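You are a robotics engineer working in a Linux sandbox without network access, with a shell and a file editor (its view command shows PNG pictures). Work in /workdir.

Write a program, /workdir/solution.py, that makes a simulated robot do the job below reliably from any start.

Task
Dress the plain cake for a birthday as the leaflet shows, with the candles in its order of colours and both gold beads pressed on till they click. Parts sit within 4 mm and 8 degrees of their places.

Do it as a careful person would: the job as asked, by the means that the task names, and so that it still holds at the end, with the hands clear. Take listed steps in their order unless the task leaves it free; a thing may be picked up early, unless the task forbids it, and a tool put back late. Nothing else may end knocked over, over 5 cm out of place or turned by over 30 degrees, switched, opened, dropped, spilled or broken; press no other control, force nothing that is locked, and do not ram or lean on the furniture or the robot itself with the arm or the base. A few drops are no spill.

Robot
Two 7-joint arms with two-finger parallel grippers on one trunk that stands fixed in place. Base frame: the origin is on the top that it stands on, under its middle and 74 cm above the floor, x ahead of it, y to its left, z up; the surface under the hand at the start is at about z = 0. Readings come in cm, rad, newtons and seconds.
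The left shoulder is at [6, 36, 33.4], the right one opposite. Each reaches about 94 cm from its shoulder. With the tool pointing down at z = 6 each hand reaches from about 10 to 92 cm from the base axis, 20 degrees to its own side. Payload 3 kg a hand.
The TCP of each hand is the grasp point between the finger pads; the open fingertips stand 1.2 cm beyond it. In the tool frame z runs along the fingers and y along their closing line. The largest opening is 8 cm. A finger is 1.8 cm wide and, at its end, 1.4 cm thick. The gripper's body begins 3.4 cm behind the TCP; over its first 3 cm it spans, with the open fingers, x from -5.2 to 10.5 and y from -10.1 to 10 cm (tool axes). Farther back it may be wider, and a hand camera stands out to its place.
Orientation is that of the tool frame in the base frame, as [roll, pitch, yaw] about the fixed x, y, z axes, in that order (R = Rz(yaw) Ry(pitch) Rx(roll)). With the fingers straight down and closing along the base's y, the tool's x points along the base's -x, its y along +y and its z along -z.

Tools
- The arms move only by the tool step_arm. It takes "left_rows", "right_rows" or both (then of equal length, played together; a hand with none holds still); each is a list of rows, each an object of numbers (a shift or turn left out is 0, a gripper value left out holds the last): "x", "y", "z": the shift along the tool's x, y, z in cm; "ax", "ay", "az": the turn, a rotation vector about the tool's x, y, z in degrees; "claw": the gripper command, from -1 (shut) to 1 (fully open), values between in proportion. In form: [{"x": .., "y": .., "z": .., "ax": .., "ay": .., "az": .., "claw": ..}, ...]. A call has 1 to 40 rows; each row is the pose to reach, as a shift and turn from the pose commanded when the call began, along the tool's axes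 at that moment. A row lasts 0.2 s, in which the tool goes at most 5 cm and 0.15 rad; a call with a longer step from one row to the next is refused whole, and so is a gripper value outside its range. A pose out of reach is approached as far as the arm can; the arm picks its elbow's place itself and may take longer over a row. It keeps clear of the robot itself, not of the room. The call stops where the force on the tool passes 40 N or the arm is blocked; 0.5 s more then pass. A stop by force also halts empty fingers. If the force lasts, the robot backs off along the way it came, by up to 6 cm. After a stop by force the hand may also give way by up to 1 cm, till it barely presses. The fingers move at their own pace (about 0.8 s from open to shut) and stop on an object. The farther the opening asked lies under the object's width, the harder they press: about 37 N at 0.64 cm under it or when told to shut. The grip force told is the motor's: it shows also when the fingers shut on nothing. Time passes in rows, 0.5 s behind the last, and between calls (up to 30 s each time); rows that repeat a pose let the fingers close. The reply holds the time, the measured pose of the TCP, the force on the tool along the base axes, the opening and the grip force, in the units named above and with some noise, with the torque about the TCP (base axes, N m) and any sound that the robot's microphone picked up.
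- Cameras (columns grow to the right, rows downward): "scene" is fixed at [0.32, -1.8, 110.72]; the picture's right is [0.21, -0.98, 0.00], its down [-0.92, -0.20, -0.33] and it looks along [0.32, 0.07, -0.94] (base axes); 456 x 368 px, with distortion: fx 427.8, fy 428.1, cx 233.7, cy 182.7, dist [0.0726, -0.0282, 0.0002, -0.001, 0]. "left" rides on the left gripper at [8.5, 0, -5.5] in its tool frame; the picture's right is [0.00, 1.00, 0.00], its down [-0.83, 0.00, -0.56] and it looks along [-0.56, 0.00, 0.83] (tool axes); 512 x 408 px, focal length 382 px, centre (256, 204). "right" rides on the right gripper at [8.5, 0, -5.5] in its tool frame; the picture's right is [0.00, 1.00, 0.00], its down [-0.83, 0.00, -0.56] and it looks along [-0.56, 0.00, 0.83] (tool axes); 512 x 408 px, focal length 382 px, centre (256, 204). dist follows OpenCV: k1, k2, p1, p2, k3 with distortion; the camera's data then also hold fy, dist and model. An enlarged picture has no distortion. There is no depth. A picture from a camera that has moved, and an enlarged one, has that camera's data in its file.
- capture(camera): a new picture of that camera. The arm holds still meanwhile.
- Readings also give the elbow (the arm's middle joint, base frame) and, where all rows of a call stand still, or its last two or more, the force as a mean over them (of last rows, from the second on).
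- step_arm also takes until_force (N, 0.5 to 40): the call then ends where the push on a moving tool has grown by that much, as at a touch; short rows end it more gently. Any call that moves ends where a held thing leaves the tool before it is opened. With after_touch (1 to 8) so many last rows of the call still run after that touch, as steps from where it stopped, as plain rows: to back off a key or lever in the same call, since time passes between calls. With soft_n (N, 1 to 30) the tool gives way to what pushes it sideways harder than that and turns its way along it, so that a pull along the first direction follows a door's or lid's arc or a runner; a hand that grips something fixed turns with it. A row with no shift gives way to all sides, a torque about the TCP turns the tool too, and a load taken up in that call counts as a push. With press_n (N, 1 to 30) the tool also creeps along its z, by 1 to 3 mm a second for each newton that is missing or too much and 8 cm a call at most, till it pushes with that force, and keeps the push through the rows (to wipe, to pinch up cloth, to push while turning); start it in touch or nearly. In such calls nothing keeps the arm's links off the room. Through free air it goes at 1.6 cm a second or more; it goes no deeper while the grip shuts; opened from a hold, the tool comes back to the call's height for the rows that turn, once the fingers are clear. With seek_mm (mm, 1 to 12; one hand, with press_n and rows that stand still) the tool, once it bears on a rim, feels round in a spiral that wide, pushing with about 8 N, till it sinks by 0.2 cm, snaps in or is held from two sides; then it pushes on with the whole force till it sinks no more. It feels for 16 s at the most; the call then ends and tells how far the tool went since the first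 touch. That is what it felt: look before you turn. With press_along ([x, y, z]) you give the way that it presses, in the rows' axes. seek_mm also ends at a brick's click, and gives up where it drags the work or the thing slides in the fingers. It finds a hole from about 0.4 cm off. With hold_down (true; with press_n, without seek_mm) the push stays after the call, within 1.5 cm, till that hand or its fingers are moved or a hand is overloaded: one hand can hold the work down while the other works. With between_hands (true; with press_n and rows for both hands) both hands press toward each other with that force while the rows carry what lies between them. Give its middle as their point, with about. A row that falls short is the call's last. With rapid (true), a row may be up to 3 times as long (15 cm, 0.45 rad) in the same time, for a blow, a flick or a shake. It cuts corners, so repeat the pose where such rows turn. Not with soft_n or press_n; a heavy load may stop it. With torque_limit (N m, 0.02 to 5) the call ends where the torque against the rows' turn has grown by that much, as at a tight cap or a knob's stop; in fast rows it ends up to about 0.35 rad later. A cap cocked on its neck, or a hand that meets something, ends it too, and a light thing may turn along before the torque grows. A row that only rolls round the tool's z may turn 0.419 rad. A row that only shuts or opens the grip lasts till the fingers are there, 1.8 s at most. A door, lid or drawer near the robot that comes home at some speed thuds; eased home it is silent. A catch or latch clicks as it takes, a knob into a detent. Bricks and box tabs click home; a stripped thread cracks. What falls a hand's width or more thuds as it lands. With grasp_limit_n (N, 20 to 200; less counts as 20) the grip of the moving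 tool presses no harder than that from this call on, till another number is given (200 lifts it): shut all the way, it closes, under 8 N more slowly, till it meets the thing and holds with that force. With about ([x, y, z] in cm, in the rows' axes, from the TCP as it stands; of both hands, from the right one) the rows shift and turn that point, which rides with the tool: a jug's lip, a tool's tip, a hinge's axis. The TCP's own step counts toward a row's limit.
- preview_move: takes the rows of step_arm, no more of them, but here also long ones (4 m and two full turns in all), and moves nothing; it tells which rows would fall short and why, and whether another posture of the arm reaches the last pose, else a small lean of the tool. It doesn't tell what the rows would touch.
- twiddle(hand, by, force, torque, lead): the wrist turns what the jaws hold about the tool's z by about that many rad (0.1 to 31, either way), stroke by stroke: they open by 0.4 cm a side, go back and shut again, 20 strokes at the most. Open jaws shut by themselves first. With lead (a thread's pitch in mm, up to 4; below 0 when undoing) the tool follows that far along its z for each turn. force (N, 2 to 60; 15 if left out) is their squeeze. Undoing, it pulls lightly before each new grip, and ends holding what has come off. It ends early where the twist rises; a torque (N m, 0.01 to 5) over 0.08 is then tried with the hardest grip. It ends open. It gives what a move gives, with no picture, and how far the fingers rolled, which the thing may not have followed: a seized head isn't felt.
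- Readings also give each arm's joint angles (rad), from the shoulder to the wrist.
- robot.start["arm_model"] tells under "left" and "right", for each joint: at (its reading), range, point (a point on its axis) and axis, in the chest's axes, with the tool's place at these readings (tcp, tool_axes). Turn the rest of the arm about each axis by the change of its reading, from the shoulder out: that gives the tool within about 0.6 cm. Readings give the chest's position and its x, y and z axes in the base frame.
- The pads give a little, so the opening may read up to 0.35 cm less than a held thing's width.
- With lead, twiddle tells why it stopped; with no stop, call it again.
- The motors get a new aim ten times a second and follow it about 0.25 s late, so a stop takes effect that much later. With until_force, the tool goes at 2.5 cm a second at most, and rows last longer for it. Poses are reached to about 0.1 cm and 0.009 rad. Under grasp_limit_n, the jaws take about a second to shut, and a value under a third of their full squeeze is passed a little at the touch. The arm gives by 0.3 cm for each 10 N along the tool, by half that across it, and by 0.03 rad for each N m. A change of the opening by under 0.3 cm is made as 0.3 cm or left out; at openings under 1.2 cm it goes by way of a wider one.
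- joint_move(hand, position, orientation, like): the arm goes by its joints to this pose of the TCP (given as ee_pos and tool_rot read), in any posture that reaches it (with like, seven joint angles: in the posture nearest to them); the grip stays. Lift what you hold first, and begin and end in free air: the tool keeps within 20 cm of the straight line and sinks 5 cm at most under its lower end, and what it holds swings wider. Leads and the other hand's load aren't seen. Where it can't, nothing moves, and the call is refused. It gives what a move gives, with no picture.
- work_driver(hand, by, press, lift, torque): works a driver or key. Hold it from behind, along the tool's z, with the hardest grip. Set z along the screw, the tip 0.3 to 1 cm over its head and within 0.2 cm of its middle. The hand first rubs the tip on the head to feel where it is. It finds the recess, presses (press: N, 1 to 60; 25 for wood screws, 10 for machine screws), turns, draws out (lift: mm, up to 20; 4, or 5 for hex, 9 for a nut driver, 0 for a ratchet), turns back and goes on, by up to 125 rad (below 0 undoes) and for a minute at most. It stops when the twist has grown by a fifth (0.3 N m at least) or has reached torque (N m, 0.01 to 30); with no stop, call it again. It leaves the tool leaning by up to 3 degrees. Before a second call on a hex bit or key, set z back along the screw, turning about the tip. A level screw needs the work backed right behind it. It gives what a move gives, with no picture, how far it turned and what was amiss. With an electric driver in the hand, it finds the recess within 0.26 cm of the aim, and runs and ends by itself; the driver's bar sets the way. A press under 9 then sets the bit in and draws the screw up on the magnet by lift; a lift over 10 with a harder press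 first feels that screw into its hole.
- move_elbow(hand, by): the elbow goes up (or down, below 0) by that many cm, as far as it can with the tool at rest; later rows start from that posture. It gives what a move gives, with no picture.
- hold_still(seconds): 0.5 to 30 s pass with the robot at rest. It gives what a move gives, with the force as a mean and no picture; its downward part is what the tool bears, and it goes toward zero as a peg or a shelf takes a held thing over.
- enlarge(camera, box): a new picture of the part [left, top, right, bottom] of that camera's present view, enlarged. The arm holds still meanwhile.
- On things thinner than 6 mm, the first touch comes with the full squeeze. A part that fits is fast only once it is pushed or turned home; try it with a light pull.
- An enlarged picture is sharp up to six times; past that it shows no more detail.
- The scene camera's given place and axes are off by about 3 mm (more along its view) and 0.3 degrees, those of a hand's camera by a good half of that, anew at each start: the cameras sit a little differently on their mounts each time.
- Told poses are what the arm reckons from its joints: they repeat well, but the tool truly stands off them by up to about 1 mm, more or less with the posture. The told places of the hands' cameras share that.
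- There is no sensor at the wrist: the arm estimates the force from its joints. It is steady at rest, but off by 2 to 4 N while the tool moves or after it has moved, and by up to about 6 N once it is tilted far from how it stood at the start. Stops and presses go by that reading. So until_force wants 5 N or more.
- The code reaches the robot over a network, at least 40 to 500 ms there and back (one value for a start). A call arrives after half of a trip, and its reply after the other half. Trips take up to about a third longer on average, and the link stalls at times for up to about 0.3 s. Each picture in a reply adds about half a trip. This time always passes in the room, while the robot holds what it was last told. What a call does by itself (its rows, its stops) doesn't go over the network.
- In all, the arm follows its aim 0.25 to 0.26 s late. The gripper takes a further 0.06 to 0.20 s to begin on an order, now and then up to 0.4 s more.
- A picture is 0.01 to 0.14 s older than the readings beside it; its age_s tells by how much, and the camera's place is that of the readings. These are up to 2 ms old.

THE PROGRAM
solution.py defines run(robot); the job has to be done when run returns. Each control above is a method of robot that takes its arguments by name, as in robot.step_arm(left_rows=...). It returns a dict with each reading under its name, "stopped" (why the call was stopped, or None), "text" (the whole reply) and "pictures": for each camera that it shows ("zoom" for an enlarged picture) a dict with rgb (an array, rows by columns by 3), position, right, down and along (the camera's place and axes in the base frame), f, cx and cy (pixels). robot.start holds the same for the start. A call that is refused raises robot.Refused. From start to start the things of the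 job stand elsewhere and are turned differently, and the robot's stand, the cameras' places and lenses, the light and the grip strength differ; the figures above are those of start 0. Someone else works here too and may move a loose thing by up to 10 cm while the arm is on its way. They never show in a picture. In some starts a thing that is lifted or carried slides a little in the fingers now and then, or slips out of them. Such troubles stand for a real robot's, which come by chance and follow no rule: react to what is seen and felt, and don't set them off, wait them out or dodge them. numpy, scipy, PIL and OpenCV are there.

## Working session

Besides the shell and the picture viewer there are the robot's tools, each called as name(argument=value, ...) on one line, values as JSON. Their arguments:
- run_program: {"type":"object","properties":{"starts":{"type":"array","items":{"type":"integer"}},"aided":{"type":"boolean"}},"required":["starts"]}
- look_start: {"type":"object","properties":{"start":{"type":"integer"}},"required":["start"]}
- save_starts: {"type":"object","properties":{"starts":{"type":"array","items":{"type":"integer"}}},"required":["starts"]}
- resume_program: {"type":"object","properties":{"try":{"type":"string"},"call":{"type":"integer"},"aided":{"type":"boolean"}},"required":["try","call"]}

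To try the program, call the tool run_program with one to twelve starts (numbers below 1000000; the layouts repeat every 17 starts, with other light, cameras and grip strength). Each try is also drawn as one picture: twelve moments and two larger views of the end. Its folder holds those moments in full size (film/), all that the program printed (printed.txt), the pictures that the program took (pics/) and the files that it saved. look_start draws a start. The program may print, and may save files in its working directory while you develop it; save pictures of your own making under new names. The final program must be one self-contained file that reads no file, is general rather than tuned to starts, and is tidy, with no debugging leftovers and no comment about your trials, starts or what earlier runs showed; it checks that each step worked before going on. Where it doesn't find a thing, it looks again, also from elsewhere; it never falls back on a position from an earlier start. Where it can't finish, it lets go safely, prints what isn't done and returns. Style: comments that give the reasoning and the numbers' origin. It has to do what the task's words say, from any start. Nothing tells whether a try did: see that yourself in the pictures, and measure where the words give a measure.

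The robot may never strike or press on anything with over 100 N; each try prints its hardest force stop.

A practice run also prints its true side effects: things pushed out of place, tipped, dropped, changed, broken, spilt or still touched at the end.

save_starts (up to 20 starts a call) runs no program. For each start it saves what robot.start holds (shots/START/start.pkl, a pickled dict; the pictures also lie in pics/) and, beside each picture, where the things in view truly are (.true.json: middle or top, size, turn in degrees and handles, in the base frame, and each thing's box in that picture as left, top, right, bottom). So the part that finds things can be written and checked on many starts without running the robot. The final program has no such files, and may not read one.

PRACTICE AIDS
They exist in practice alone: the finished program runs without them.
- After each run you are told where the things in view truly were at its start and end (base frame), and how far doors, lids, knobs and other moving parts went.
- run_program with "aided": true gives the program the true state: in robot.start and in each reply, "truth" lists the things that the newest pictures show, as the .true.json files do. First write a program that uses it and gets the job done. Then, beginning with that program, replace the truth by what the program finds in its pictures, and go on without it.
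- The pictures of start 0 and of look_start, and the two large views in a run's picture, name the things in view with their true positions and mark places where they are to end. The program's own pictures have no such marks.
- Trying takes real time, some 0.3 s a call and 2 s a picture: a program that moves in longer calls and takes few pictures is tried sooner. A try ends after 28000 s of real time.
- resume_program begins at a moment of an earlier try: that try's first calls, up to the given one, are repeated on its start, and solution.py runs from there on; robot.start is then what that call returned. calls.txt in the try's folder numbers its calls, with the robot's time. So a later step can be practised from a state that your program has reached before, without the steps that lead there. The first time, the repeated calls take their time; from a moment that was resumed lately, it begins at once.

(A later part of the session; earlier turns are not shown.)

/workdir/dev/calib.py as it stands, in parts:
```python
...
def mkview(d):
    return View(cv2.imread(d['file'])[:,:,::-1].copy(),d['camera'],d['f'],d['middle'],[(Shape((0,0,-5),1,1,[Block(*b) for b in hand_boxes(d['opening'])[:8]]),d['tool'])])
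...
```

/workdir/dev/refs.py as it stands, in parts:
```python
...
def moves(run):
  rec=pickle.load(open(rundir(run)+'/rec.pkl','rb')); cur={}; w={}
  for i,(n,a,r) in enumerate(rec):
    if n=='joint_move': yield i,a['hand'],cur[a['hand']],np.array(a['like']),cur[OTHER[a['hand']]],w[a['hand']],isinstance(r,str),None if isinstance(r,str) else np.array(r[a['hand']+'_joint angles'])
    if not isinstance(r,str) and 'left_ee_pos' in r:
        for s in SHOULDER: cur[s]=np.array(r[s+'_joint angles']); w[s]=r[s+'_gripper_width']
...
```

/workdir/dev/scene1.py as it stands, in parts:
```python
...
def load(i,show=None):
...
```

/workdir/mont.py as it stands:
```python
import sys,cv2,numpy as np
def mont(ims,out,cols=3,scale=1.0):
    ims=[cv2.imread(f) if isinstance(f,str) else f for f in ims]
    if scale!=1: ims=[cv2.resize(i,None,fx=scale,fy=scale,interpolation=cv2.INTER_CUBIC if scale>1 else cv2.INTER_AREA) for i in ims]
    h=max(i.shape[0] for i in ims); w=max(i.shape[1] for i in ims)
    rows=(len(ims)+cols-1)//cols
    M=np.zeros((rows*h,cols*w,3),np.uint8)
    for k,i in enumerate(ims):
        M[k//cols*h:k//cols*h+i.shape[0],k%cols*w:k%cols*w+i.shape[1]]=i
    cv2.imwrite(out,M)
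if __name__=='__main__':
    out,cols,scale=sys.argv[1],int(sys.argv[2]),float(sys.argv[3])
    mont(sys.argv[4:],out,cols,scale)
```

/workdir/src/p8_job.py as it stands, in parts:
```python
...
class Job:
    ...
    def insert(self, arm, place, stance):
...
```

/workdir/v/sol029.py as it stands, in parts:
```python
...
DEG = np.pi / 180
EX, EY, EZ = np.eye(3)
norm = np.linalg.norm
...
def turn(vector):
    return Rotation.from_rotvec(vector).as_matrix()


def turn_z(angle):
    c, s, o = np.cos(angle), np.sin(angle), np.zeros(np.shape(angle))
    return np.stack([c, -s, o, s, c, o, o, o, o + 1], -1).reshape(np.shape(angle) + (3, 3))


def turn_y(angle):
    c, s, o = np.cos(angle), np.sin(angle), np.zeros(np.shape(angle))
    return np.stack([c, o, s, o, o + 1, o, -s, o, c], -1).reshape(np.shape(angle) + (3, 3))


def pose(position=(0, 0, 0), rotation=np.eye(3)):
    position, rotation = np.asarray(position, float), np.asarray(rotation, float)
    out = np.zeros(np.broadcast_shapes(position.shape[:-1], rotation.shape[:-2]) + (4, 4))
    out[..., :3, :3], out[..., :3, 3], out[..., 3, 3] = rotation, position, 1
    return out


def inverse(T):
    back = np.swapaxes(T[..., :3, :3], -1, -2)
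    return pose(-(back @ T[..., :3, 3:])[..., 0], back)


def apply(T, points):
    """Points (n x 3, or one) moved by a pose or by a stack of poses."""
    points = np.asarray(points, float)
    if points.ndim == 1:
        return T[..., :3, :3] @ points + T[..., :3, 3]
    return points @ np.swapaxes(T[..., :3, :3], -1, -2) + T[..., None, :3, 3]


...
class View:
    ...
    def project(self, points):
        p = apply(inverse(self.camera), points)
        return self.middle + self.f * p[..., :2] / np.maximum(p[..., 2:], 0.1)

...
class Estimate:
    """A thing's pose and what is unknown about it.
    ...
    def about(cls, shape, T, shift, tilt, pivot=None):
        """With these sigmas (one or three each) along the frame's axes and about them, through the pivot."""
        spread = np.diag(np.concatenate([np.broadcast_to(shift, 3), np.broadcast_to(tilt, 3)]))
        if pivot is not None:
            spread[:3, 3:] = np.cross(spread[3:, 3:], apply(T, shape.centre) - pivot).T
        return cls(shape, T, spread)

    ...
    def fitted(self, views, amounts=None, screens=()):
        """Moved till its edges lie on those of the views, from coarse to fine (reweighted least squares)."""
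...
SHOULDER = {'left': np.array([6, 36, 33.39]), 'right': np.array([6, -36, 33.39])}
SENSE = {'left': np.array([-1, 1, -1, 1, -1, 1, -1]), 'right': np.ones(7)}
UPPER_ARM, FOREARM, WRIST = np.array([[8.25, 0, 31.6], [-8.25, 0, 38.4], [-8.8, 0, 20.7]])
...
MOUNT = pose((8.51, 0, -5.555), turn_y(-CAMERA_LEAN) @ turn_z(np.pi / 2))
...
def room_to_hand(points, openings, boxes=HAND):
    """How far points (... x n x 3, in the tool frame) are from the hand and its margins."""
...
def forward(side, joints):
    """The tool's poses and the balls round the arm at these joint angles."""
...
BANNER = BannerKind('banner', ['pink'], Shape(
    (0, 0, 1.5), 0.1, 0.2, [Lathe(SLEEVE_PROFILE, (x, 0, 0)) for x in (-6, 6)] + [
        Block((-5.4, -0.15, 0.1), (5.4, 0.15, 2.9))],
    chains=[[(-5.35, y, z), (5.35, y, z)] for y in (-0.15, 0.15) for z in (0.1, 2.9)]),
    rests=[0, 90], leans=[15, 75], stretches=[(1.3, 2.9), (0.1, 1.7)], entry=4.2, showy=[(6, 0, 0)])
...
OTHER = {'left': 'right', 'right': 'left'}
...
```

```bash
cd /workdir && cat > v/t4.py <<'E'
import sys; sys.path.insert(0,'/workdir/dev')
from lib import *
rows=pickle.load(open('/workdir/data/moves.pkl','rb'))
def seg(s,q):
    q=q*SENSE[s]
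    upper = pose(SHOULDER[s], turn_z(q[0]) @ turn_y(q[1]) @ turn_z(q[2]))
    fore = upper @ pose(UPPER_ARM, turn_y(q[3]))
    wrist = fore @ pose(FOREARM, turn_z(q[4]) @ turn_y(q[5]))
    return fore[:3,3],wrist[:3,3],forward(s,q*SENSE[s])[0]
seen=set()
print('short refused')
for run,i,s,a,b,o,r,e in rows:
    if r and np.abs(a-b).max()<0.7:
        key=(s,tuple(b.round(1)))
        if key in seen: continue
        seen.add(key); el,wr,T=seg(s,b)
        print(run[2:],i,s[0],b.round(2),'el',el.round(0),'wr',wr.round(0),'tcp',T[:3,3].round(0),'z',T[:3,2].round(1),'cam',apply(T,MOUNT[:3,3]).round(0),'o',forward(OTHER[s],o)[0][:3,3].round(0))
print('accepted, wrist near x')
L=[]
for run,i,s,a,b,o,r,e in rows:
    if not r:
        el,wr,T=seg(s,e); 
        if np.sign(SHOULDER[s][1])*wr[1]<15: L.append((wr[0],run[2:],i,s[0],e.round(2),'el',el.round(0),'wr',wr.round(0),'tcp',T[:3,3].round(0),'d%.2f'%np.abs(e-b).max()))
for l in sorted(L,key=lambda l:l[0])[:25]: print(*l[1:])
E
python3 v/t4.py
```

```text
short refused
8_start0 320 l [ 1.1   0.47  0.41  2.   -1.23  2.04 -3.54] el [13. 16. 58.] wr [ 11. -16.  35.] tcp [31. -7. 27.] z [ 0.8  0.6 -0. ] cam [ 27. -12.  19.] o [ 30. -52.  40.]
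8_start0 1008 l [ 0.39  0.1   1.05  2.13 -0.19  1.2  -3.13] el [10. 27. 64.] wr [13. -9. 49.] tcp [ 15. -13.  27.] z [ 0.1  0.2 -1. ] cam [ 15. -23.  31.] o [ 30. -52.  40.]
9_start0 153 r [ 0.63 -0.19 -1.05  2.77 -1.49 -0.06 -0.56] el [  9. -43.  65.] wr [ 33. -48.  35.] tcp [ 47. -40.  19.] z [ 0.5  0.  -0.9] cam [ 45. -49.  24.] o [30. 52. 40.]
9_start0 302 l [ 1.04  0.55  0.5   2.08 -1.2   2.23 -3.55] el [14. 14. 57.] wr [ 10. -14.  29.] tcp [28. -2. 25.] z [0.7 0.6 0.2] cam [25. -5. 16.] o [ 30. -52.  40.]
9_start12 281 r [ 1.03  0.62  0.26  1.76 -0.17  0.74 -1.17] el [ 17. -14.  54.] wr [24. 19. 33.] tcp [26. 28. 13.] z [-0.   0.1 -1. ] cam [33. 23. 18.] o [30. 52. 40.]
9_start12 285 r [ 1.02  0.59  0.29  1.68 -0.17  0.87 -1.38] el [ 17. -14.  55.] wr [24. 20. 38.] tcp [26. 30. 18.] z [-0.  0. -1.] cam [34. 26. 23.] o [30. 52. 40.]
9_start12 290 r [ 1.09  0.76  0.24  1.6  -0.23  0.81 -1.81] el [ 17. -11.  51.] wr [24. 22. 30.] tcp [25. 31.  9.] z [-0.  0. -1.] cam [33. 32. 15.] o [30. 52. 40.]
9_start12 350 l [ 0.96  0.16  0.32  2.09 -0.01  0.88  0.53] el [11. 24. 63.] wr [ 21. -10.  46.] tcp [ 22. -19.  25.] z [-0. -0. -1.] cam [ 16. -13.  31.] o [ 30. -52.  40.]
9_start12 527 r [-0.23 -0.02  0.73  2.85  2.01 -0.43  1.22] el [ 13. -32.  65.] wr [ 30. -23.  31.] tcp [ 35. -37.  14.] z [ 0.3 -0.3 -0.9] cam [ 42. -33.  21.] o [30. 52. 40.]
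9_start7 339 r [ 1.11  0.55  0.17  1.77 -0.25  0.81  1.42] el [ 15. -14.  56.] wr [24. 18. 36.] tcp [28. 27. 16.] z [ 0.1 -0.  -1. ] cam [19. 27. 21.] o [30. 52. 40.]
9_start7 487 l [ 0.24 -0.04 -0.48  2.88  0.5  -0.05  0.14] el [13. 38. 65.] wr [31. 42. 31.] tcp [44. 49. 14.] z [ 0.3  0.1 -0.9] cam [37. 42. 17.] o [ 30. -52.  40.]
9_start7 490 l [ 0.4  -0.15 -0.48  2.89  0.36 -0.43 -0.35] el [10. 39. 66.] wr [32. 38. 33.] tcp [52. 45. 25.] z [ 0.7  0.2 -0.7] cam [42. 43. 23.] o [ 30. -52.  40.]
9_start7 806 r [ 1.11  0.55  0.17  1.77 -0.25  0.81  1.42] el [ 15. -14.  56.] wr [24. 18. 36.] tcp [28. 27. 16.] z [ 0.1  0.  -1. ] cam [18. 27. 21.] o [30. 52. 40.]
accepted, wrist near x
8_start0 292 l [ 1.05  0.55  0.49  2.08 -1.2   2.23 -3.55] el [14. 14. 56.] wr [ 10. -14.  29.] tcp [28. -2. 25.] d0.00
9_start12 327 r [ 0.67 -0.78  0.61  2.86  2.26 -0.43 -1.99] el [-11. -43.  61.] wr [ 10. -13.  47.] tcp [ 30. -15.  36.] d0.01
8_start0 1054 l [ 0.21  0.51  1.28  2.26 -0.63  1.01 -2.8 ] el [22. 25. 60.] wr [14. -8. 39.] tcp [ 12. -13.  17.] d0.00
8_start0 1104 l [ 0.18  0.69  1.32  2.27 -0.85  0.99 -2.65] el [26. 24. 56.] wr [15. -8. 37.] tcp [ 11. -14.  15.] d0.02
8_start0 1121 l [ 0.18  0.7   1.32  2.27 -0.86  1.   -2.66] el [26. 24. 56.] wr [15. -8. 37.] tcp [ 11. -14.  15.] d0.01
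8_start0 1009 l [ 0.28  0.4   1.2   2.2  -0.52  1.1  -2.89] el [19. 24. 61.] wr [15. -9. 41.] tcp [ 15. -13.  19.] d0.01
8_start0 1375 l [ 0.18  0.7   1.32  2.26 -0.85  1.01 -2.66] el [26. 24. 56.] wr [15. -8. 37.] tcp [ 11. -14.  15.] d0.01
8_start0 1072 l [ 0.18  0.7   1.32  2.26 -0.85  1.01 -2.65] el [26. 24. 56.] wr [15. -8. 37.] tcp [ 11. -14.  15.] d0.01
8_start0 1088 l [ 0.17  0.7   1.32  2.27 -0.86  1.   -2.65] el [26. 24. 56.] wr [15. -8. 37.] tcp [ 11. -14.  15.] d0.01
8_start0 1040 l [ 0.18  0.69  1.32  2.27 -0.84  1.   -2.66] el [26. 24. 56.] wr [15. -8. 37.] tcp [ 11. -13.  15.] d0.02
8_start0 1342 l [ 0.17  0.7   1.32  2.27 -0.85  1.   -2.65] el [26. 24. 56.] wr [15. -8. 37.] tcp [ 11. -13.  15.] d0.01
8_start0 1296 l [ 0.18  0.7   1.32  2.26 -0.86  1.01 -2.65] el [26. 24. 56.] wr [15. -8. 37.] tcp [ 11. -14.  15.] d0.01
8_start0 1391 l [ 0.17  0.7   1.32  2.27 -0.86  1.   -2.65] el [26. 24. 56.] wr [15. -8. 37.] tcp [ 11. -13.  15.] d0.01
8_start0 1445 l [ 0.18  0.7   1.32  2.27 -0.86  1.   -2.65] el [26. 24. 56.] wr [15. -8. 37.] tcp [ 11. -14.  15.] d0.01
8_start0 1427 l [ 0.17  0.7   1.32  2.27 -0.85  0.99 -2.65] el [26. 24. 56.] wr [15. -8. 37.] tcp [ 11. -14.  15.] d0.01
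8_start0 745 l [ 0.18  0.7   1.32  2.27 -0.86  1.   -2.65] el [26. 24. 56.] wr [15. -8. 37.] tcp [ 11. -14.  15.] d0.01
8_start0 1152 l [ 0.18  0.7   1.32  2.26 -0.85  1.   -2.65] el [26. 24. 56.] wr [15. -8. 37.] tcp [ 11. -14.  15.] d0.01
8_start0 1280 l [ 0.17  0.7   1.32  2.27 -0.85  1.   -2.65] el [26. 24. 56.] wr [15. -8. 37.] tcp [ 11. -14.  15.] d0.01
8_start0 1230 l [ 0.17  0.7   1.32  2.27 -0.86  1.   -2.66] el [26. 24. 56.] wr [15. -8. 37.] tcp [ 11. -14.  15.] d0.01
8_start0 1136 l [ 0.18  0.7   1.32  2.27 -0.85  1.   -2.65] el [26. 24. 56.] wr [15. -8. 37.] tcp [ 11. -14.  15.] d0.01
8_start0 1005 l [ 0.18  0.7   1.32  2.27 -0.85  1.   -2.65] el [26. 24. 56.] wr [15. -8. 37.] tcp [ 11. -14.  15.] d0.01
8_start0 1023 l [ 0.18  0.7   1.32  2.27 -0.85  1.   -2.65] el [26. 24. 56.] wr [15. -8. 37.] tcp [ 11. -14.  15.] d0.01
8_start0 988 l [ 0.17  0.7   1.32  2.27 -0.86  1.   -2.65] el [26. 24. 56.] wr [15. -8. 37.] tcp [ 11. -13.  15.] d0.01
8_start0 1263 l [ 0.17  0.7   1.32  2.27 -0.85  1.   -2.66] el [26. 24. 56.] wr [15. -8. 37.] tcp [ 11. -13.  15.] d0.01
8_start0 1055 l [ 0.18  0.7   1.32  2.26 -0.85  1.01 -2.66] el [26. 24. 56.] wr [15. -8. 37.] tcp [ 11. -14.  15.] d0.01
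```

```bash
cd /workdir && cat > v/t4.py <<'E'
import sys; sys.path.insert(0,'/workdir/dev')
from lib import *
rows=pickle.load(open('/workdir/data/moves.pkl','rb'))
def seg(s,q):
    q=q*SENSE[s]
    upper = pose(SHOULDER[s], turn_z(q[0]) @ turn_y(q[1]) @ turn_z(q[2]))
    fore = upper @ pose(UPPER_ARM, turn_y(q[3]))
    wrist = fore @ pose(FOREARM, turn_z(q[4]) @ turn_y(q[5]))
    return fore[:3,3],wrist[:3,3],forward(s,q*SENSE[s])[0]
L=[];seen=set()
for run,i,s,a,b,o,r,e in rows:
    if r and np.abs(a-b).max()>0.7: continue
    key=(bool(r),s,tuple(b.round(1)))
    if key in seen: continue
    seen.add(key); el,wr,T=seg(s,b); S=SHOULDER[OTHER[s]]; oel,owr,oT=seg(OTHER[s],o)
    hand=apply(T,-EZ*7); fl=apply(T,-EZ*20.7)
    L.append((min(norm(hand-S),norm(wr-S)),run[2:],i,s[0],'REF' if r else '   ','wr %.1f fl %.1f hand %.1f tcp %.1f cam %.1f'%tuple(norm(p-S) for p in (wr,fl,hand,T[:3,3],apply(T,MOUNT[:3,3]))),'body %.1f'%room_to_hand(apply(inverse(T),S[None]),8)[0],T[:3,3].round(0),oel.round(0)))
for l in sorted(L,key=lambda l:l[0])[:25]: print(*l[1:])
E
python3 v/t4.py
```

```text
9_start0 306 l     wr 20.2 fl 25.1 hand 36.2 tcp 42.4 cam 41.7 body 23.3 [28. -1. 25.] [ -5. -31.  64.]
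8_start0 320 l REF wr 21.0 fl 19.3 hand 31.8 tcp 38.5 cam 35.3 body 19.4 [31. -7. 27.] [ -5. -31.  64.]
9_start12 286 r     wr 29.4 fl 27.4 hand 22.2 tcp 22.5 cam 30.2 body 16.4 [27. 29. 28.] [-5. 31. 64.]
9_start7 421 r     wr 22.7 fl 20.4 hand 29.7 tcp 35.6 cam 36.3 body 17.9 [32. 39. 10.] [-5. 31. 64.]
9_start12 290 r REF wr 22.7 fl 19.9 hand 25.9 tcp 30.9 cam 33.3 body 14.6 [25. 31.  9.] [-5. 31. 64.]
8_start0 1008 l REF wr 31.8 fl 23.9 hand 22.8 tcp 25.3 cam 16.2 body 12.6 [ 15. -13.  27.] [ -5. -31.  64.]
9_start12 285 r REF wr 24.8 fl 22.0 hand 22.9 tcp 26.2 cam 31.4 body 15.9 [26. 30. 18.] [-5. 31. 64.]
8_start0 292 l     wr 22.9 fl 24.7 hand 35.3 tcp 41.4 cam 40.7 body 21.7 [28. -2. 25.] [ -5. -31.  64.]
9_start0 302 l REF wr 23.0 fl 24.8 hand 35.4 tcp 41.5 cam 40.9 body 21.9 [28. -2. 25.] [ -5. -31.  64.]
8_start0 646 l     wr 32.2 fl 27.8 hand 23.7 tcp 24.5 cam 31.9 body 17.4 [ 19. -18.  23.] [ -5. -31.  64.]
8_start0 707 l     wr 35.0 fl 27.8 hand 23.9 tcp 24.8 cam 32.4 body 18.4 [ 19. -18.  23.] [ -5. -31.  64.]
9_start12 350 l REF wr 32.4 fl 27.6 hand 24.0 tcp 25.1 cam 25.4 body 13.5 [ 22. -19.  25.] [ -5. -31.  64.]
9_start12 166 l     wr 30.8 fl 25.1 hand 24.1 tcp 26.4 cam 31.1 body 13.5 [ 22. -20.  20.] [ -5. -31.  64.]
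8_start0 1009 l     wr 29.3 fl 20.6 hand 24.2 tcp 28.5 cam 19.3 body 13.9 [ 15. -13.  19.] [ -5. -31.  64.]
9_start12 513 r     wr 24.5 fl 26.1 hand 32.3 tcp 37.0 cam 28.0 body 20.1 [33. 36.  8.] [-5. 31. 64.]
8_start0 1054 l     wr 29.8 fl 21.0 hand 24.6 tcp 28.9 cam 19.3 body 15.1 [ 12. -13.  17.] [ -5. -31.  64.]
9_start12 476 r     wr 24.8 fl 29.2 hand 30.6 tcp 33.6 cam 26.9 body 18.1 [29. 40.  9.] [-5. 31. 64.]
9_start12 170 l     wr 24.8 fl 19.7 hand 27.5 tcp 33.0 cam 34.0 body 14.3 [ 21. -25.   7.] [ -5. -31.  64.]
8_start0 1501 l     wr 38.0 fl 33.8 hand 24.9 tcp 22.3 cam 24.3 body 13.9 [ 19. -18.  36.] [ -5. -31.  64.]
8_start0 745 l     wr 29.7 fl 21.1 hand 24.9 tcp 29.2 cam 19.6 body 15.4 [ 11. -14.  15.] [ -5. -31.  64.]
9_start7 806 r REF wr 25.5 fl 21.6 hand 25.0 tcp 29.1 cam 20.0 body 14.5 [28. 27. 16.] [-5. 31. 64.]
9_start7 339 r REF wr 25.5 fl 21.6 hand 25.0 tcp 29.2 cam 20.0 body 14.5 [28. 27. 16.] [-5. 31. 64.]
8_start0 621 l     wr 31.9 fl 27.9 hand 25.0 tcp 26.3 cam 22.8 body 13.8 [ 21. -18.  22.] [ -5. -31.  64.]
8_start0 175 l     wr 33.4 fl 25.6 hand 25.1 tcp 27.7 cam 30.5 body 13.1 [ 19. -16.  19.] [ -5. -31.  64.]
9_start12 281 r REF wr 25.3 fl 22.0 hand 25.4 tcp 29.5 cam 33.5 body 16.4 [26. 28. 13.] [-5. 31. 64.]
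```

```bash
cd /workdir && sed -n '/===== banner/,/hand_over/p' runs/029_start7/log.txt | cut -c1-170 | sed 's/  */ /g' | head -40; cat dev/fits.py
```

```text
 123 185 23 fill ===== banner
 123 185 23 pick banner
 123 185 23 study banner [ 48.27 -17.38 1.14] t78 s0.81 e18.3
 125 190 23 go_look -> right [ 45.5 -14.6 22.1] p34 y135
 128 196 25 go_look -> right [ 55.6 -25.1 19.7] p6 y135
 129 196 25 study -> [ 48.27 -17.44 1.34] t95 s0.59 e22.2 err [ 0.07 -0.04 0.24] t90
 129 196 25 picking -> right [ 50.2 -23.4 1.8] p5 y108 held [-6.3 1.5 0.5] a90 rise [0. 0. 3.5]
 133 202 25 follow banner True d [-0.01 0.03 0.07] [ 48.26 -17.41 1.4 ] t90 s0.80 e10.5 err [ 0.06 -0.01 0.3 ] t90
 135 205 25 follow banner False d [0. 0. 0.] [ 48.26 -17.41 1.4 ] t90 s0.80 e10.5 err [ 0.06 -0.01 0.3 ] t90
 137 208 25 TROUBLE in pick the banner has moved
 137 208 25 pick banner
 137 208 25 study banner [ 48.26 -17.41 1.4 ] t90 s0.80 e10.5
 140 215 26 go_look -> right [ 48.3 -13.4 22.3] p34 y90
 143 221 28 go_look -> right [ 48.1 -27.6 20. ] p6 y90
 144 221 28 study -> [ 48.1 -17.19 1.47] t86 s0.65 e29.2 err [-0.1 0.21 0.37] t90
 144 221 28 picking -> None
 148 227 28 follow banner True d [-0.01 -0.49 -0.06] [ 48.09 -17.68 1.42] t87 s0.76 e8.8 err [-0.11 -0.28 0.32] t90
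 150 230 28 follow banner True d [ 0.03 0.05 -0.18] [ 48.12 -17.63 1.24] t87 s0.81 e9.0 err [-0.08 -0.23 0.14] t90
 152 234 28 TROUBLE in shut_on the fingers did not close on the banner as planned
 155 239 28 pick banner
 155 239 28 study banner [ 48.12 -17.63 1.24] t87 s0.81 e9.0
 158 244 28 go_look -> right [ 50.9 -14.8 22.1] p34 y45
 161 250 30 go_look -> right [ 47.5 -28.8 19.7] p6 y90
 162 250 30 study -> [ 47.54 -18.64 1.38] t85 s0.66 e26.4 err [-0.16 0.16 0.28] t90
 162 250 31 picking -> right [ 49.5 -24.7 1.8] p5 y-72 held [ 6.3 -1.5 0.5] a90 rise [0. 0. 3.5]
 166 258 31 follow banner True d [0.03 0.07 0.02] [ 47.57 -18.57 1.4 ] t81 s0.68 e5.0 err [-0.13 0.23 0.3 ] t90
 168 261 31 follow banner True d [-0.06 0.03 -0.06] [ 47.5 -18.54 1.34] t81 s0.71 e4.2 err [-0.2 0.26 0.24] t90
 170 264 31 TROUBLE in pick the right hand needs a new plan
 170 264 31 pick banner
 170 264 31 study banner [ 47.5 -18.54 1.34] t81 s0.71 e4.2
 173 269 31 go_look -> right [ 50.9 -20.4 22.3] p34 y-30
 176 275 33 go_look -> right [ 40.2 -10.9 19.8] p6 y-45
 177 275 33 study -> [ 47.6 -18.52 1.18] t88 s0.56 e24.7 err [-0.1 0.28 0.08] t90
 177 275 33 picking -> left [ 49.7 -24.5 1.6] p5 y-71 held [ 6.3 -1.5 0.85] a90 rise [0. 0. 3.5]
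 184 290 33 follow banner True d [-0.03 0.07 0.08] [ 47.57 -18.44 1.26] t88 s0.81 e6.0 err [-0.13 0.36 0.16] t90
 186 292 33 follow banner True d [-0.02 0.01 0.08] [ 47.55 -18.43 1.34] t88 s0.81 e6.0 err [-0.15 0.37 0.24] t90
 188 296 33 shut_on -> 2.99 of 3.00
 191 300 34 hand_over left
"""Replays a run with its own program and collects every final fit: [(call, what, kindname, view, estimate, screens, truth)]"""
import sys; sys.path.insert(0,'/workdir')
from dev.replay import *
def collect(run,upto=10**9):
    G=program(run,True); out=[]; D=G['_D']
    f0=G['Thing'].follow
    def follow(s,view,screens,*a,**k):
        r=f0(s,view,screens,*a,**k); out.append((D.n,'follow',getattr(getattr(s,'kind',0),'name','cake'),view,s.estimate,screens,D.truth,r)); return r
    G['Thing'].follow=follow
    s0=G['Job'].see_load
    def see(s,arm,view,screens):
        r=s0(s,arm,view,screens); out.append((D.n,'load',arm.part.kind.name,view,arm.held.moved(arm.tool),screens,D.truth,r)); return r
    G['Job'].see_load=see
    play(run,G,upto); return G,out
def overlay(view,e,screens=(),k=1.25,text='',crop=None):
    im=cv2.resize(np.ascontiguousarray(view.rgb[:,:,::-1]),None,fx=k,fy=k,interpolation=cv2.INTER_CUBIC)
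    for p in e.in_view(view,screens)[1]: cv2.circle(im,tuple(np.round(((p+.5)*k-.5)*16).astype(int)),14,(0,0,255) if e.shape.reach<6 else (255,0,0),-1,cv2.LINE_AA,4)
    cv2.putText(im,text,(4,16),0,0.55,(255,0,0),2); return im
def sheet(ims,k=2):
    while len(ims)%k: ims=ims+[0*ims[0]]
    cv2.imwrite('/workdir/v/p.png',np.vstack([np.hstack(ims[i:i+k]) for i in range(0,len(ims),k)]))
if __name__=='__main__':
    want=[int(c) for c in sys.argv[2:]]; G,out=collect(sys.argv[1],max(want)); ims=[]; k=1.25 if len(want)<5 else 0.833
    for c in want:
        es=[o for o in out if o[0]==c]; view=es[0][3]
        im=cv2.resize(np.ascontiguousarray(view.rgb[:,:,::-1]),None,fx=k,fy=k,interpolation=cv2.INTER_CUBIC)
        for o in es:
            for p in o[4].in_view(view,o[5])[1]: cv2.circle(im,tuple(np.round(((p+.5)*k-.5)*16).astype(int)),14,(0,160,0) if o[1]=='load' else (255,0,0),-1,cv2.LINE_AA,4)
        cv2.putText(im,str(c),(4,16),0,0.55,(0,0,255),2); ims.append(im)
    sheet(ims,2 if len(want)<5 else 3)
```

```bash
cd /workdir && python3 dev/fits.py 029_start7 133 135 166 186 && echo ok
```

```text
end
ok
```

View /workdir/v/p.png

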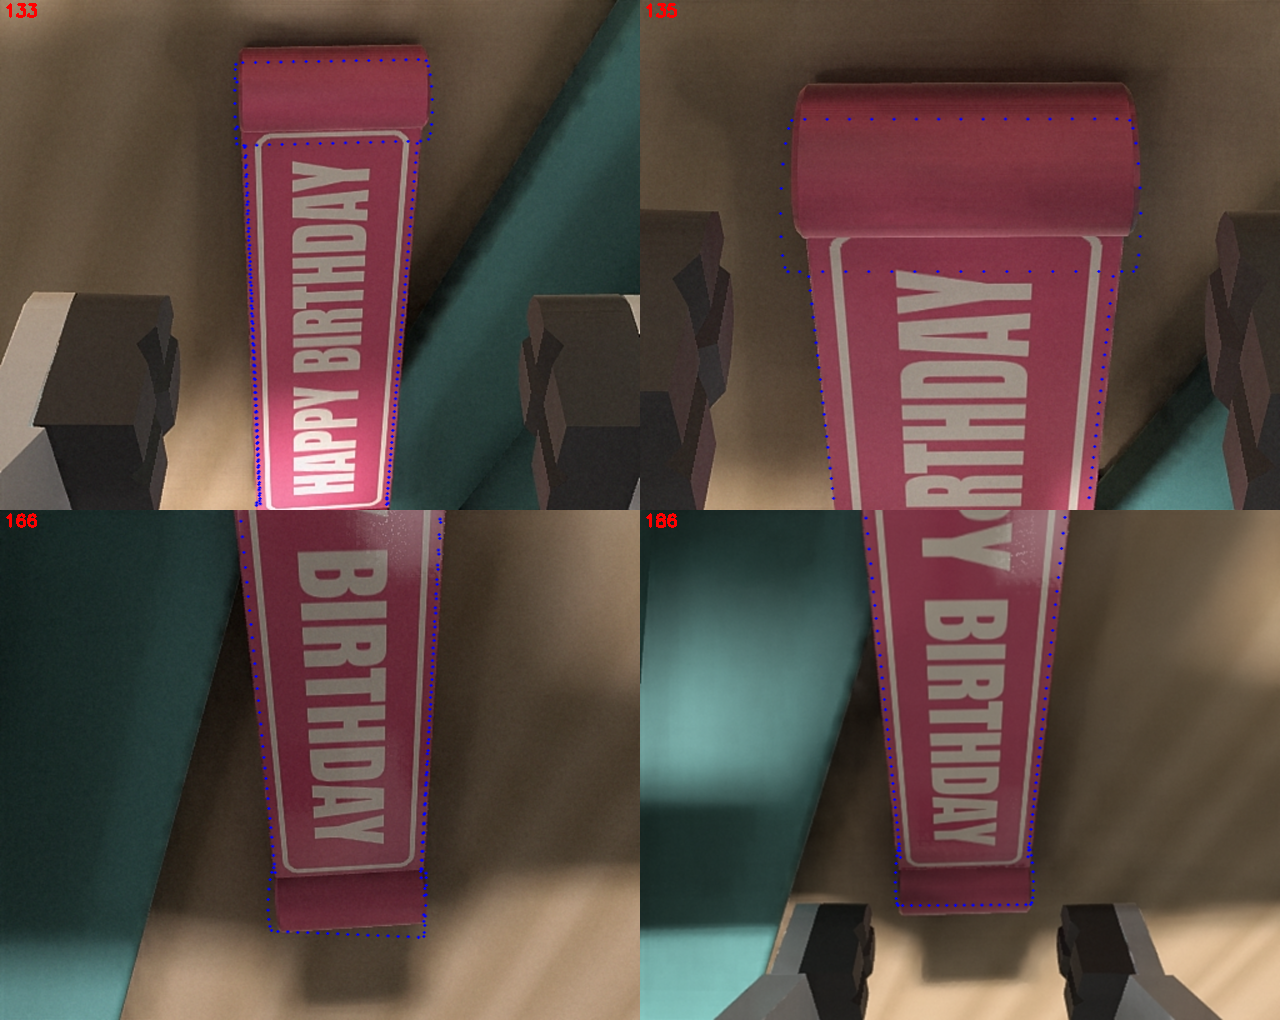

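```bash
cd /workdir && cat dev/views.py; cat dev/calib.py | head -40; sed -n 1,60p dev/refine.py
```

```text
"""Collects (call, side, rgb file, camera, f, middle, tool, opening, held?, truth) of a run -> data/V<run>.pkl"""
import sys; sys.path.insert(0,'/workdir')
from dev.replay import *
def gather(run):
    rec=records(run); G=program(run,True); D=G['_D']; out=[]; v0=G['Arm'].view_of
    def view_of(s,p):
        v=v0(s,p)
        if D.n: out.append(dict(call=D.n,side=s.side,file=p['file'],camera=v.camera,f=v.f,middle=v.middle,tool=s.tool,opening=float(s.opening),held=s.part is not None,truth=D.truth))
        return v
    G['Arm'].view_of=view_of
    play(run,G); pickle.dump(out,open('/workdir/data/V%s.pkl'%os.path.basename(rundir(run)),'wb')); print(run,len(out))
if __name__=='__main__':
    for r in sys.argv[1:]: gather(r)
import sys; sys.path.insert(0,'/workdir'); sys.path.insert(0,'/workdir/dev')
from refine import *
NAMES={'pole bead':BEAD,'birthday banner':BANNER,'banner pole':POLE,'candle holder':HOLDER}
def mkview(d):
    return View(cv2.imread(d['file'])[:,:,::-1].copy(),d['camera'],d['f'],d['middle'],[(Shape((0,0,-5),1,1,[Block(*b) for b in hand_boxes(d['opening'])[:8]]),d['tool'])])
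def kind_of(t): return NAMES.get(t['name'],CANDLE if t['name'].endswith('candle') else None)
def samples(kind,far=30,pat='*'):
    out=[]
    for f in sorted(glob.glob('/workdir/data/V%s.pkl'%pat)):
        for d in pickle.load(open(f,'rb')):
            if d['held']: continue
            for t in d['truth']:
                if kind_of(t) is not kind: continue
                c=np.array(t['centre']); foot=t['foot_top_z'][0]
                if norm(c-d['camera'][:3,3])>far or c[2]>25: continue
                v=mkview(d)
                if not v.shows(v.project(c),10) or v.pixels_per_cm(c)<20: continue
                tilt=t.get('tilt',0); 
                if tilt in(0,180) or kind is BEAD:
                    base=min((0,0.8,0.9,5.2,5.39,7.8,16.0,19.35),key=lambda z:abs(z-foot))
                    if abs(base-foot)>0.12: continue
                else: base=0.8 if foot>0.5 else 0 
                az=[t['yaw']*DEG] if not kind.round else np.arange(0,360,15 if 5<tilt<175 else 360)*DEG
                gs=[Estimate.about(kind.shape,kind.resting(np.array([c[0],c[1],base]),a,tilt*DEG),(0.15,0.15,0.2),np.array([1,1,6])*DEG) for a in az]
                fit=best_fits(gs,v,3)[0]
                if fit.support<0.55: continue
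                z=apply(kind.standing_on(np.array([0,0,base]),fit.T[:3,:3]),kind.shape.centre)[2] if 5<tilt<175 else base+kind.shape.centre[2]
                out.append((f[-14:-4],d['call'],v,fit,z,c,tilt))
    return out
if __name__=='__main__':
    for kind in (BEAD,BANNER,POLE,HOLDER,CANDLE):
        if sys.argv[1:] and kind.name not in sys.argv: continue
        R=[]
        for f,call,v,fit,z,c,tilt in samples(kind):
            ray=fit.centre-v.eye; k=(z-v.eye[2])/ray[2]; R.append((k-1)*100)
            if 'v' in sys.argv: print(kind.name,f,call,'t',tilt,'d %.0f px/cm %.0f s %.2f dz %.2f ratio %.1f%%'%(norm(ray),v.pixels_per_cm(c),fit.support,fit.centre[2]-z,R[-1]),(v.eye+ray*k-c)[:2])
        print(kind.name,len(R),'mean %.2f sd %.2f'%(np.mean(R),np.std(R)))
from lib import *
from scipy.spatial import cKDTree
def refine(make,p,sig,obs,iters=6,windows=(4,3,2,1.5,1.5,1.5),verbose=True,nuis=0.0,n_eff=30):
    """obs: list of [views, Estimate(prior), amounts]; returns p. nuis: per-view shift sigma"""
    p=np.array(p,float); p0=p.copy(); sig=np.array(sig,float); n=len(p)
    for o in obs:
        if len(o)<4: o.append(np.zeros((len(o[0]),3)))
    for it in range(iters):
        shape=make(p); pert=[make(p+np.eye(n)[j]*0.004) if sig[j]>0 else None for j in range(n)]
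        H=np.diag(1/np.maximum(sig,1e-6)**2); g=-H@(p-p0); back=[]; sup=[]; rms=[]
        for o in obs:
            views,prior,am,sh=o; prior.shape=shape; e0=prior.changed(am); k=len(am); m=k+3*len(views)
            A=[];B=[];r=[];w=[]
            for iv,v in enumerate(views):
                e=Estimate(shape,shifted(e0.T,sh[iv]*nuis),e0.spread)
                mo,off,wt,cl,err=e.offsets(v,(),0,windows[min(it,len(windows)-1)])
                pts,px,nm,_,_=e.in_view(v,())
                if not len(pts): continue
                rows=shape.visible_edges(e.T,v.eye,v.screens); rows=rows[v.shows(v.project(rows[:,:3]),3)]
                Js=np.zeros((len(pts),n))
                for j,s in enumerate(pert):
                    if s is None: continue
                    eye=apply(inverse(e.T),v.eye)
                    rr=np.vstack([s.drawn]+[q.edges(eye,s.step) for q in s.solids if isinstance(q,Lathe)])
                    q=apply(e.T,rr[:,:3]); d,idx=cKDTree(q).query(pts)
                    Js[:,j]=((v.project(q[idx])-px)*nm).sum(1)/0.004/err*(d<0.012)
                a=np.zeros((len(pts),m)); a[:,:k]=mo@prior.spread; a[:,k+3*iv:k+3*iv+3]=mo[:,:3]*nuis
                A.append(a);B.append(Js);r.append(off);w.append(n_eff*wt*cl/wt.sum())
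            A,B,r,w=np.vstack(A),np.vstack(B),np.concatenate(r),np.concatenate(w)
            width=windows[min(it,len(windows)-1)]*1.5
            w0=w.sum(); w=w/(1+(r/width)**2)**2; sup.append(w.sum()/n_eff/len(views)); rms.append(np.sqrt((w*r*r).sum()/w.sum()))
            x=np.r_[am,sh.ravel()]
            Hi=np.linalg.inv(A.T*w@A+np.eye(m)); ga=A.T@(w*r)-x; C=A.T*w@B
            H+=B.T*w@B-C.T@Hi@C; g+=B.T@(w*r)-C.T@Hi@ga; back.append((Hi,ga,C,k))
        dp=np.linalg.solve(H,g); p+=dp
        for o,(Hi,ga,C,k) in zip(obs,back):
            d=Hi@(ga-C@dp); o[2]=o[2]+d[:k]; o[3]=o[3]+d[k:].reshape(-1,3)
        if verbose: print(it,'support %.3f rms %.2f'%(np.mean(sup),np.mean(rms)),'max dp %.4f'%np.abs(dp).max())
    for o in obs: o[1].shape=make(p)
    return p,np.sqrt(np.diag(np.linalg.inv(H)))
a=np.arctan2(0.5625,0.8268)
MOUNT=pose((8.51,0,-5.555),np.stack([EY,[-np.cos(a),0,-np.sin(a)],[-np.sin(a),0,np.cos(a)]],1))
def tview(p,M=MOUNT): return View(p['rgb'],M,p['f'],(p['cx']-.5,p['cy']-.5))
```

```bash
cd /workdir && (python3 dev/views.py 029_start7 & python3 dev/views.py 029_start12; wait; python3 dev/views.py 029_start0) 2>&1 | tail -6; cat > v/t5.py <<'E'
import sys; sys.path.insert(0,'/workdir/dev')
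from calib import *
V={d['call']:d for d in pickle.load(open('/workdir/data/V029_start7.pkl','rb'))}
t=[t for t in V[126]['truth'] if 'banner' in t['name'] and 'pole' not in t['name']][0]; print(t)
vs=[mkview(V[c]) for c in (126,129,133,135,141,144)]
T=pose(t['centre'],turn_z(t['yaw']*DEG)@turn_y(4*DEG)@turn(EX*np.pi/2))@pose((0,0,-1.5))
best=[]
for s in (4,-4):
    T=pose(t['centre'],turn_z(t['yaw']*DEG)@turn_y(s*DEG)@turn(EX*np.pi/2))@pose((0,0,-1.5))
    e=Estimate.about(BANNER.shape,T,0.1,1*DEG).fitted(vs); print(s,e.centre,e.support,e.T[:3,:3].round(3)); best.append(e)
e=max(best,key=lambda e:e.support)
ims=[]
for v in (vs[0],vs[1],vs[4],vs[3]):
    x,z=np.meshgrid(np.arange(-7,7,0.01),np.arange(3.2,-0.2,-0.01))
    px=v.project(apply(e.T,np.stack([x,0*x+0.15,z],-1))).astype(np.float32)
    im=cv2.remap(np.ascontiguousarray(v.rgb[...,::-1]),px,None,cv2.INTER_CUBIC); 
    g=im[...,1].astype(float)
    col=g[:,300:1100].mean(1); d=np.abs(np.gradient(col)); pk=[i for i in range(2,len(d)-2) if d[i]>=d[max(i-3,0):i+4].max() and d[i]>1.2]; print('z',[round(3.2-0.01*i,2) for i in pk])
    row=g[100:240].mean(0); d=np.abs(np.gradient(row)); pk=[i for i in range(2,len(d)-2) if d[i]>=d[max(i-3,0):i+4].max() and d[i]>1.2 and abs(i-700)>470]; print('x',[round(-7+0.01*i,2) for i in pk])
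    ims.append(im)
cv2.imwrite('/workdir/v/p.png',cv2.resize(np.vstack(ims),None,fx=0.8,fy=0.8,interpolation=cv2.INTER_AREA))
E
python3 v/t5.py
```

```text
029_start12 155
029_start7 161
029_start0 160
{'name': 'birthday banner', 'centre': [48.2, -17.4, 1.1], 'size': [13.3, 1.3, 3.0], 'yaw': -74.0, 'tilt': 90, 'foot_top_z': [0.0, 2.2]}
4 [ 48.261 -17.407   1.1  ] 0.39593035877094207 [[ 0.272  0.019 -0.962]
 [-0.959 -0.078 -0.273]
 [-0.08   0.997 -0.003]]
-4 [ 48.218 -17.248   1.104] 0.3524934039193524 [[ 0.267 -0.017 -0.964]
 [-0.962  0.053 -0.267]
 [ 0.055  0.998 -0.002]]
z [3.15, 3.07, 2.91, 2.81, 2.27, 0.94, 0.42, 0.32, 0.12, 0.05]
x [-6.67, -6.06, -5.91, -5.41, -5.34, -5.24, -5.13, 5.13, 5.23, 5.33, 5.99, 6.17, 6.67]
z [3.18, 3.1, 3.04, 2.91, 2.8, 2.26, 1.18, 0.93, 0.42, 0.31, 0.1, 0.0]
x [-6.87, -6.79, -6.71, -5.32, -5.22, -5.11, 5.08, 5.17, 5.25, 5.31, 6.68, 6.73, 6.79]
z [3.12, 3.04, 2.88, 2.78, 2.23, 0.91, 0.4, 0.29, 0.1, 0.02]
x [-6.68, -6.09, -5.91, -5.43, -5.36, -5.25, -5.15, 5.1, 5.2, 5.3, 5.38, 5.49, 5.97, 6.14, 6.63]
z [3.04, 2.84, 2.74, 2.18, 1.12, 0.86, 0.34, 0.24, 0.04]
x [5.02, 5.14, 6.56, 6.63, 6.7, 6.82]
```

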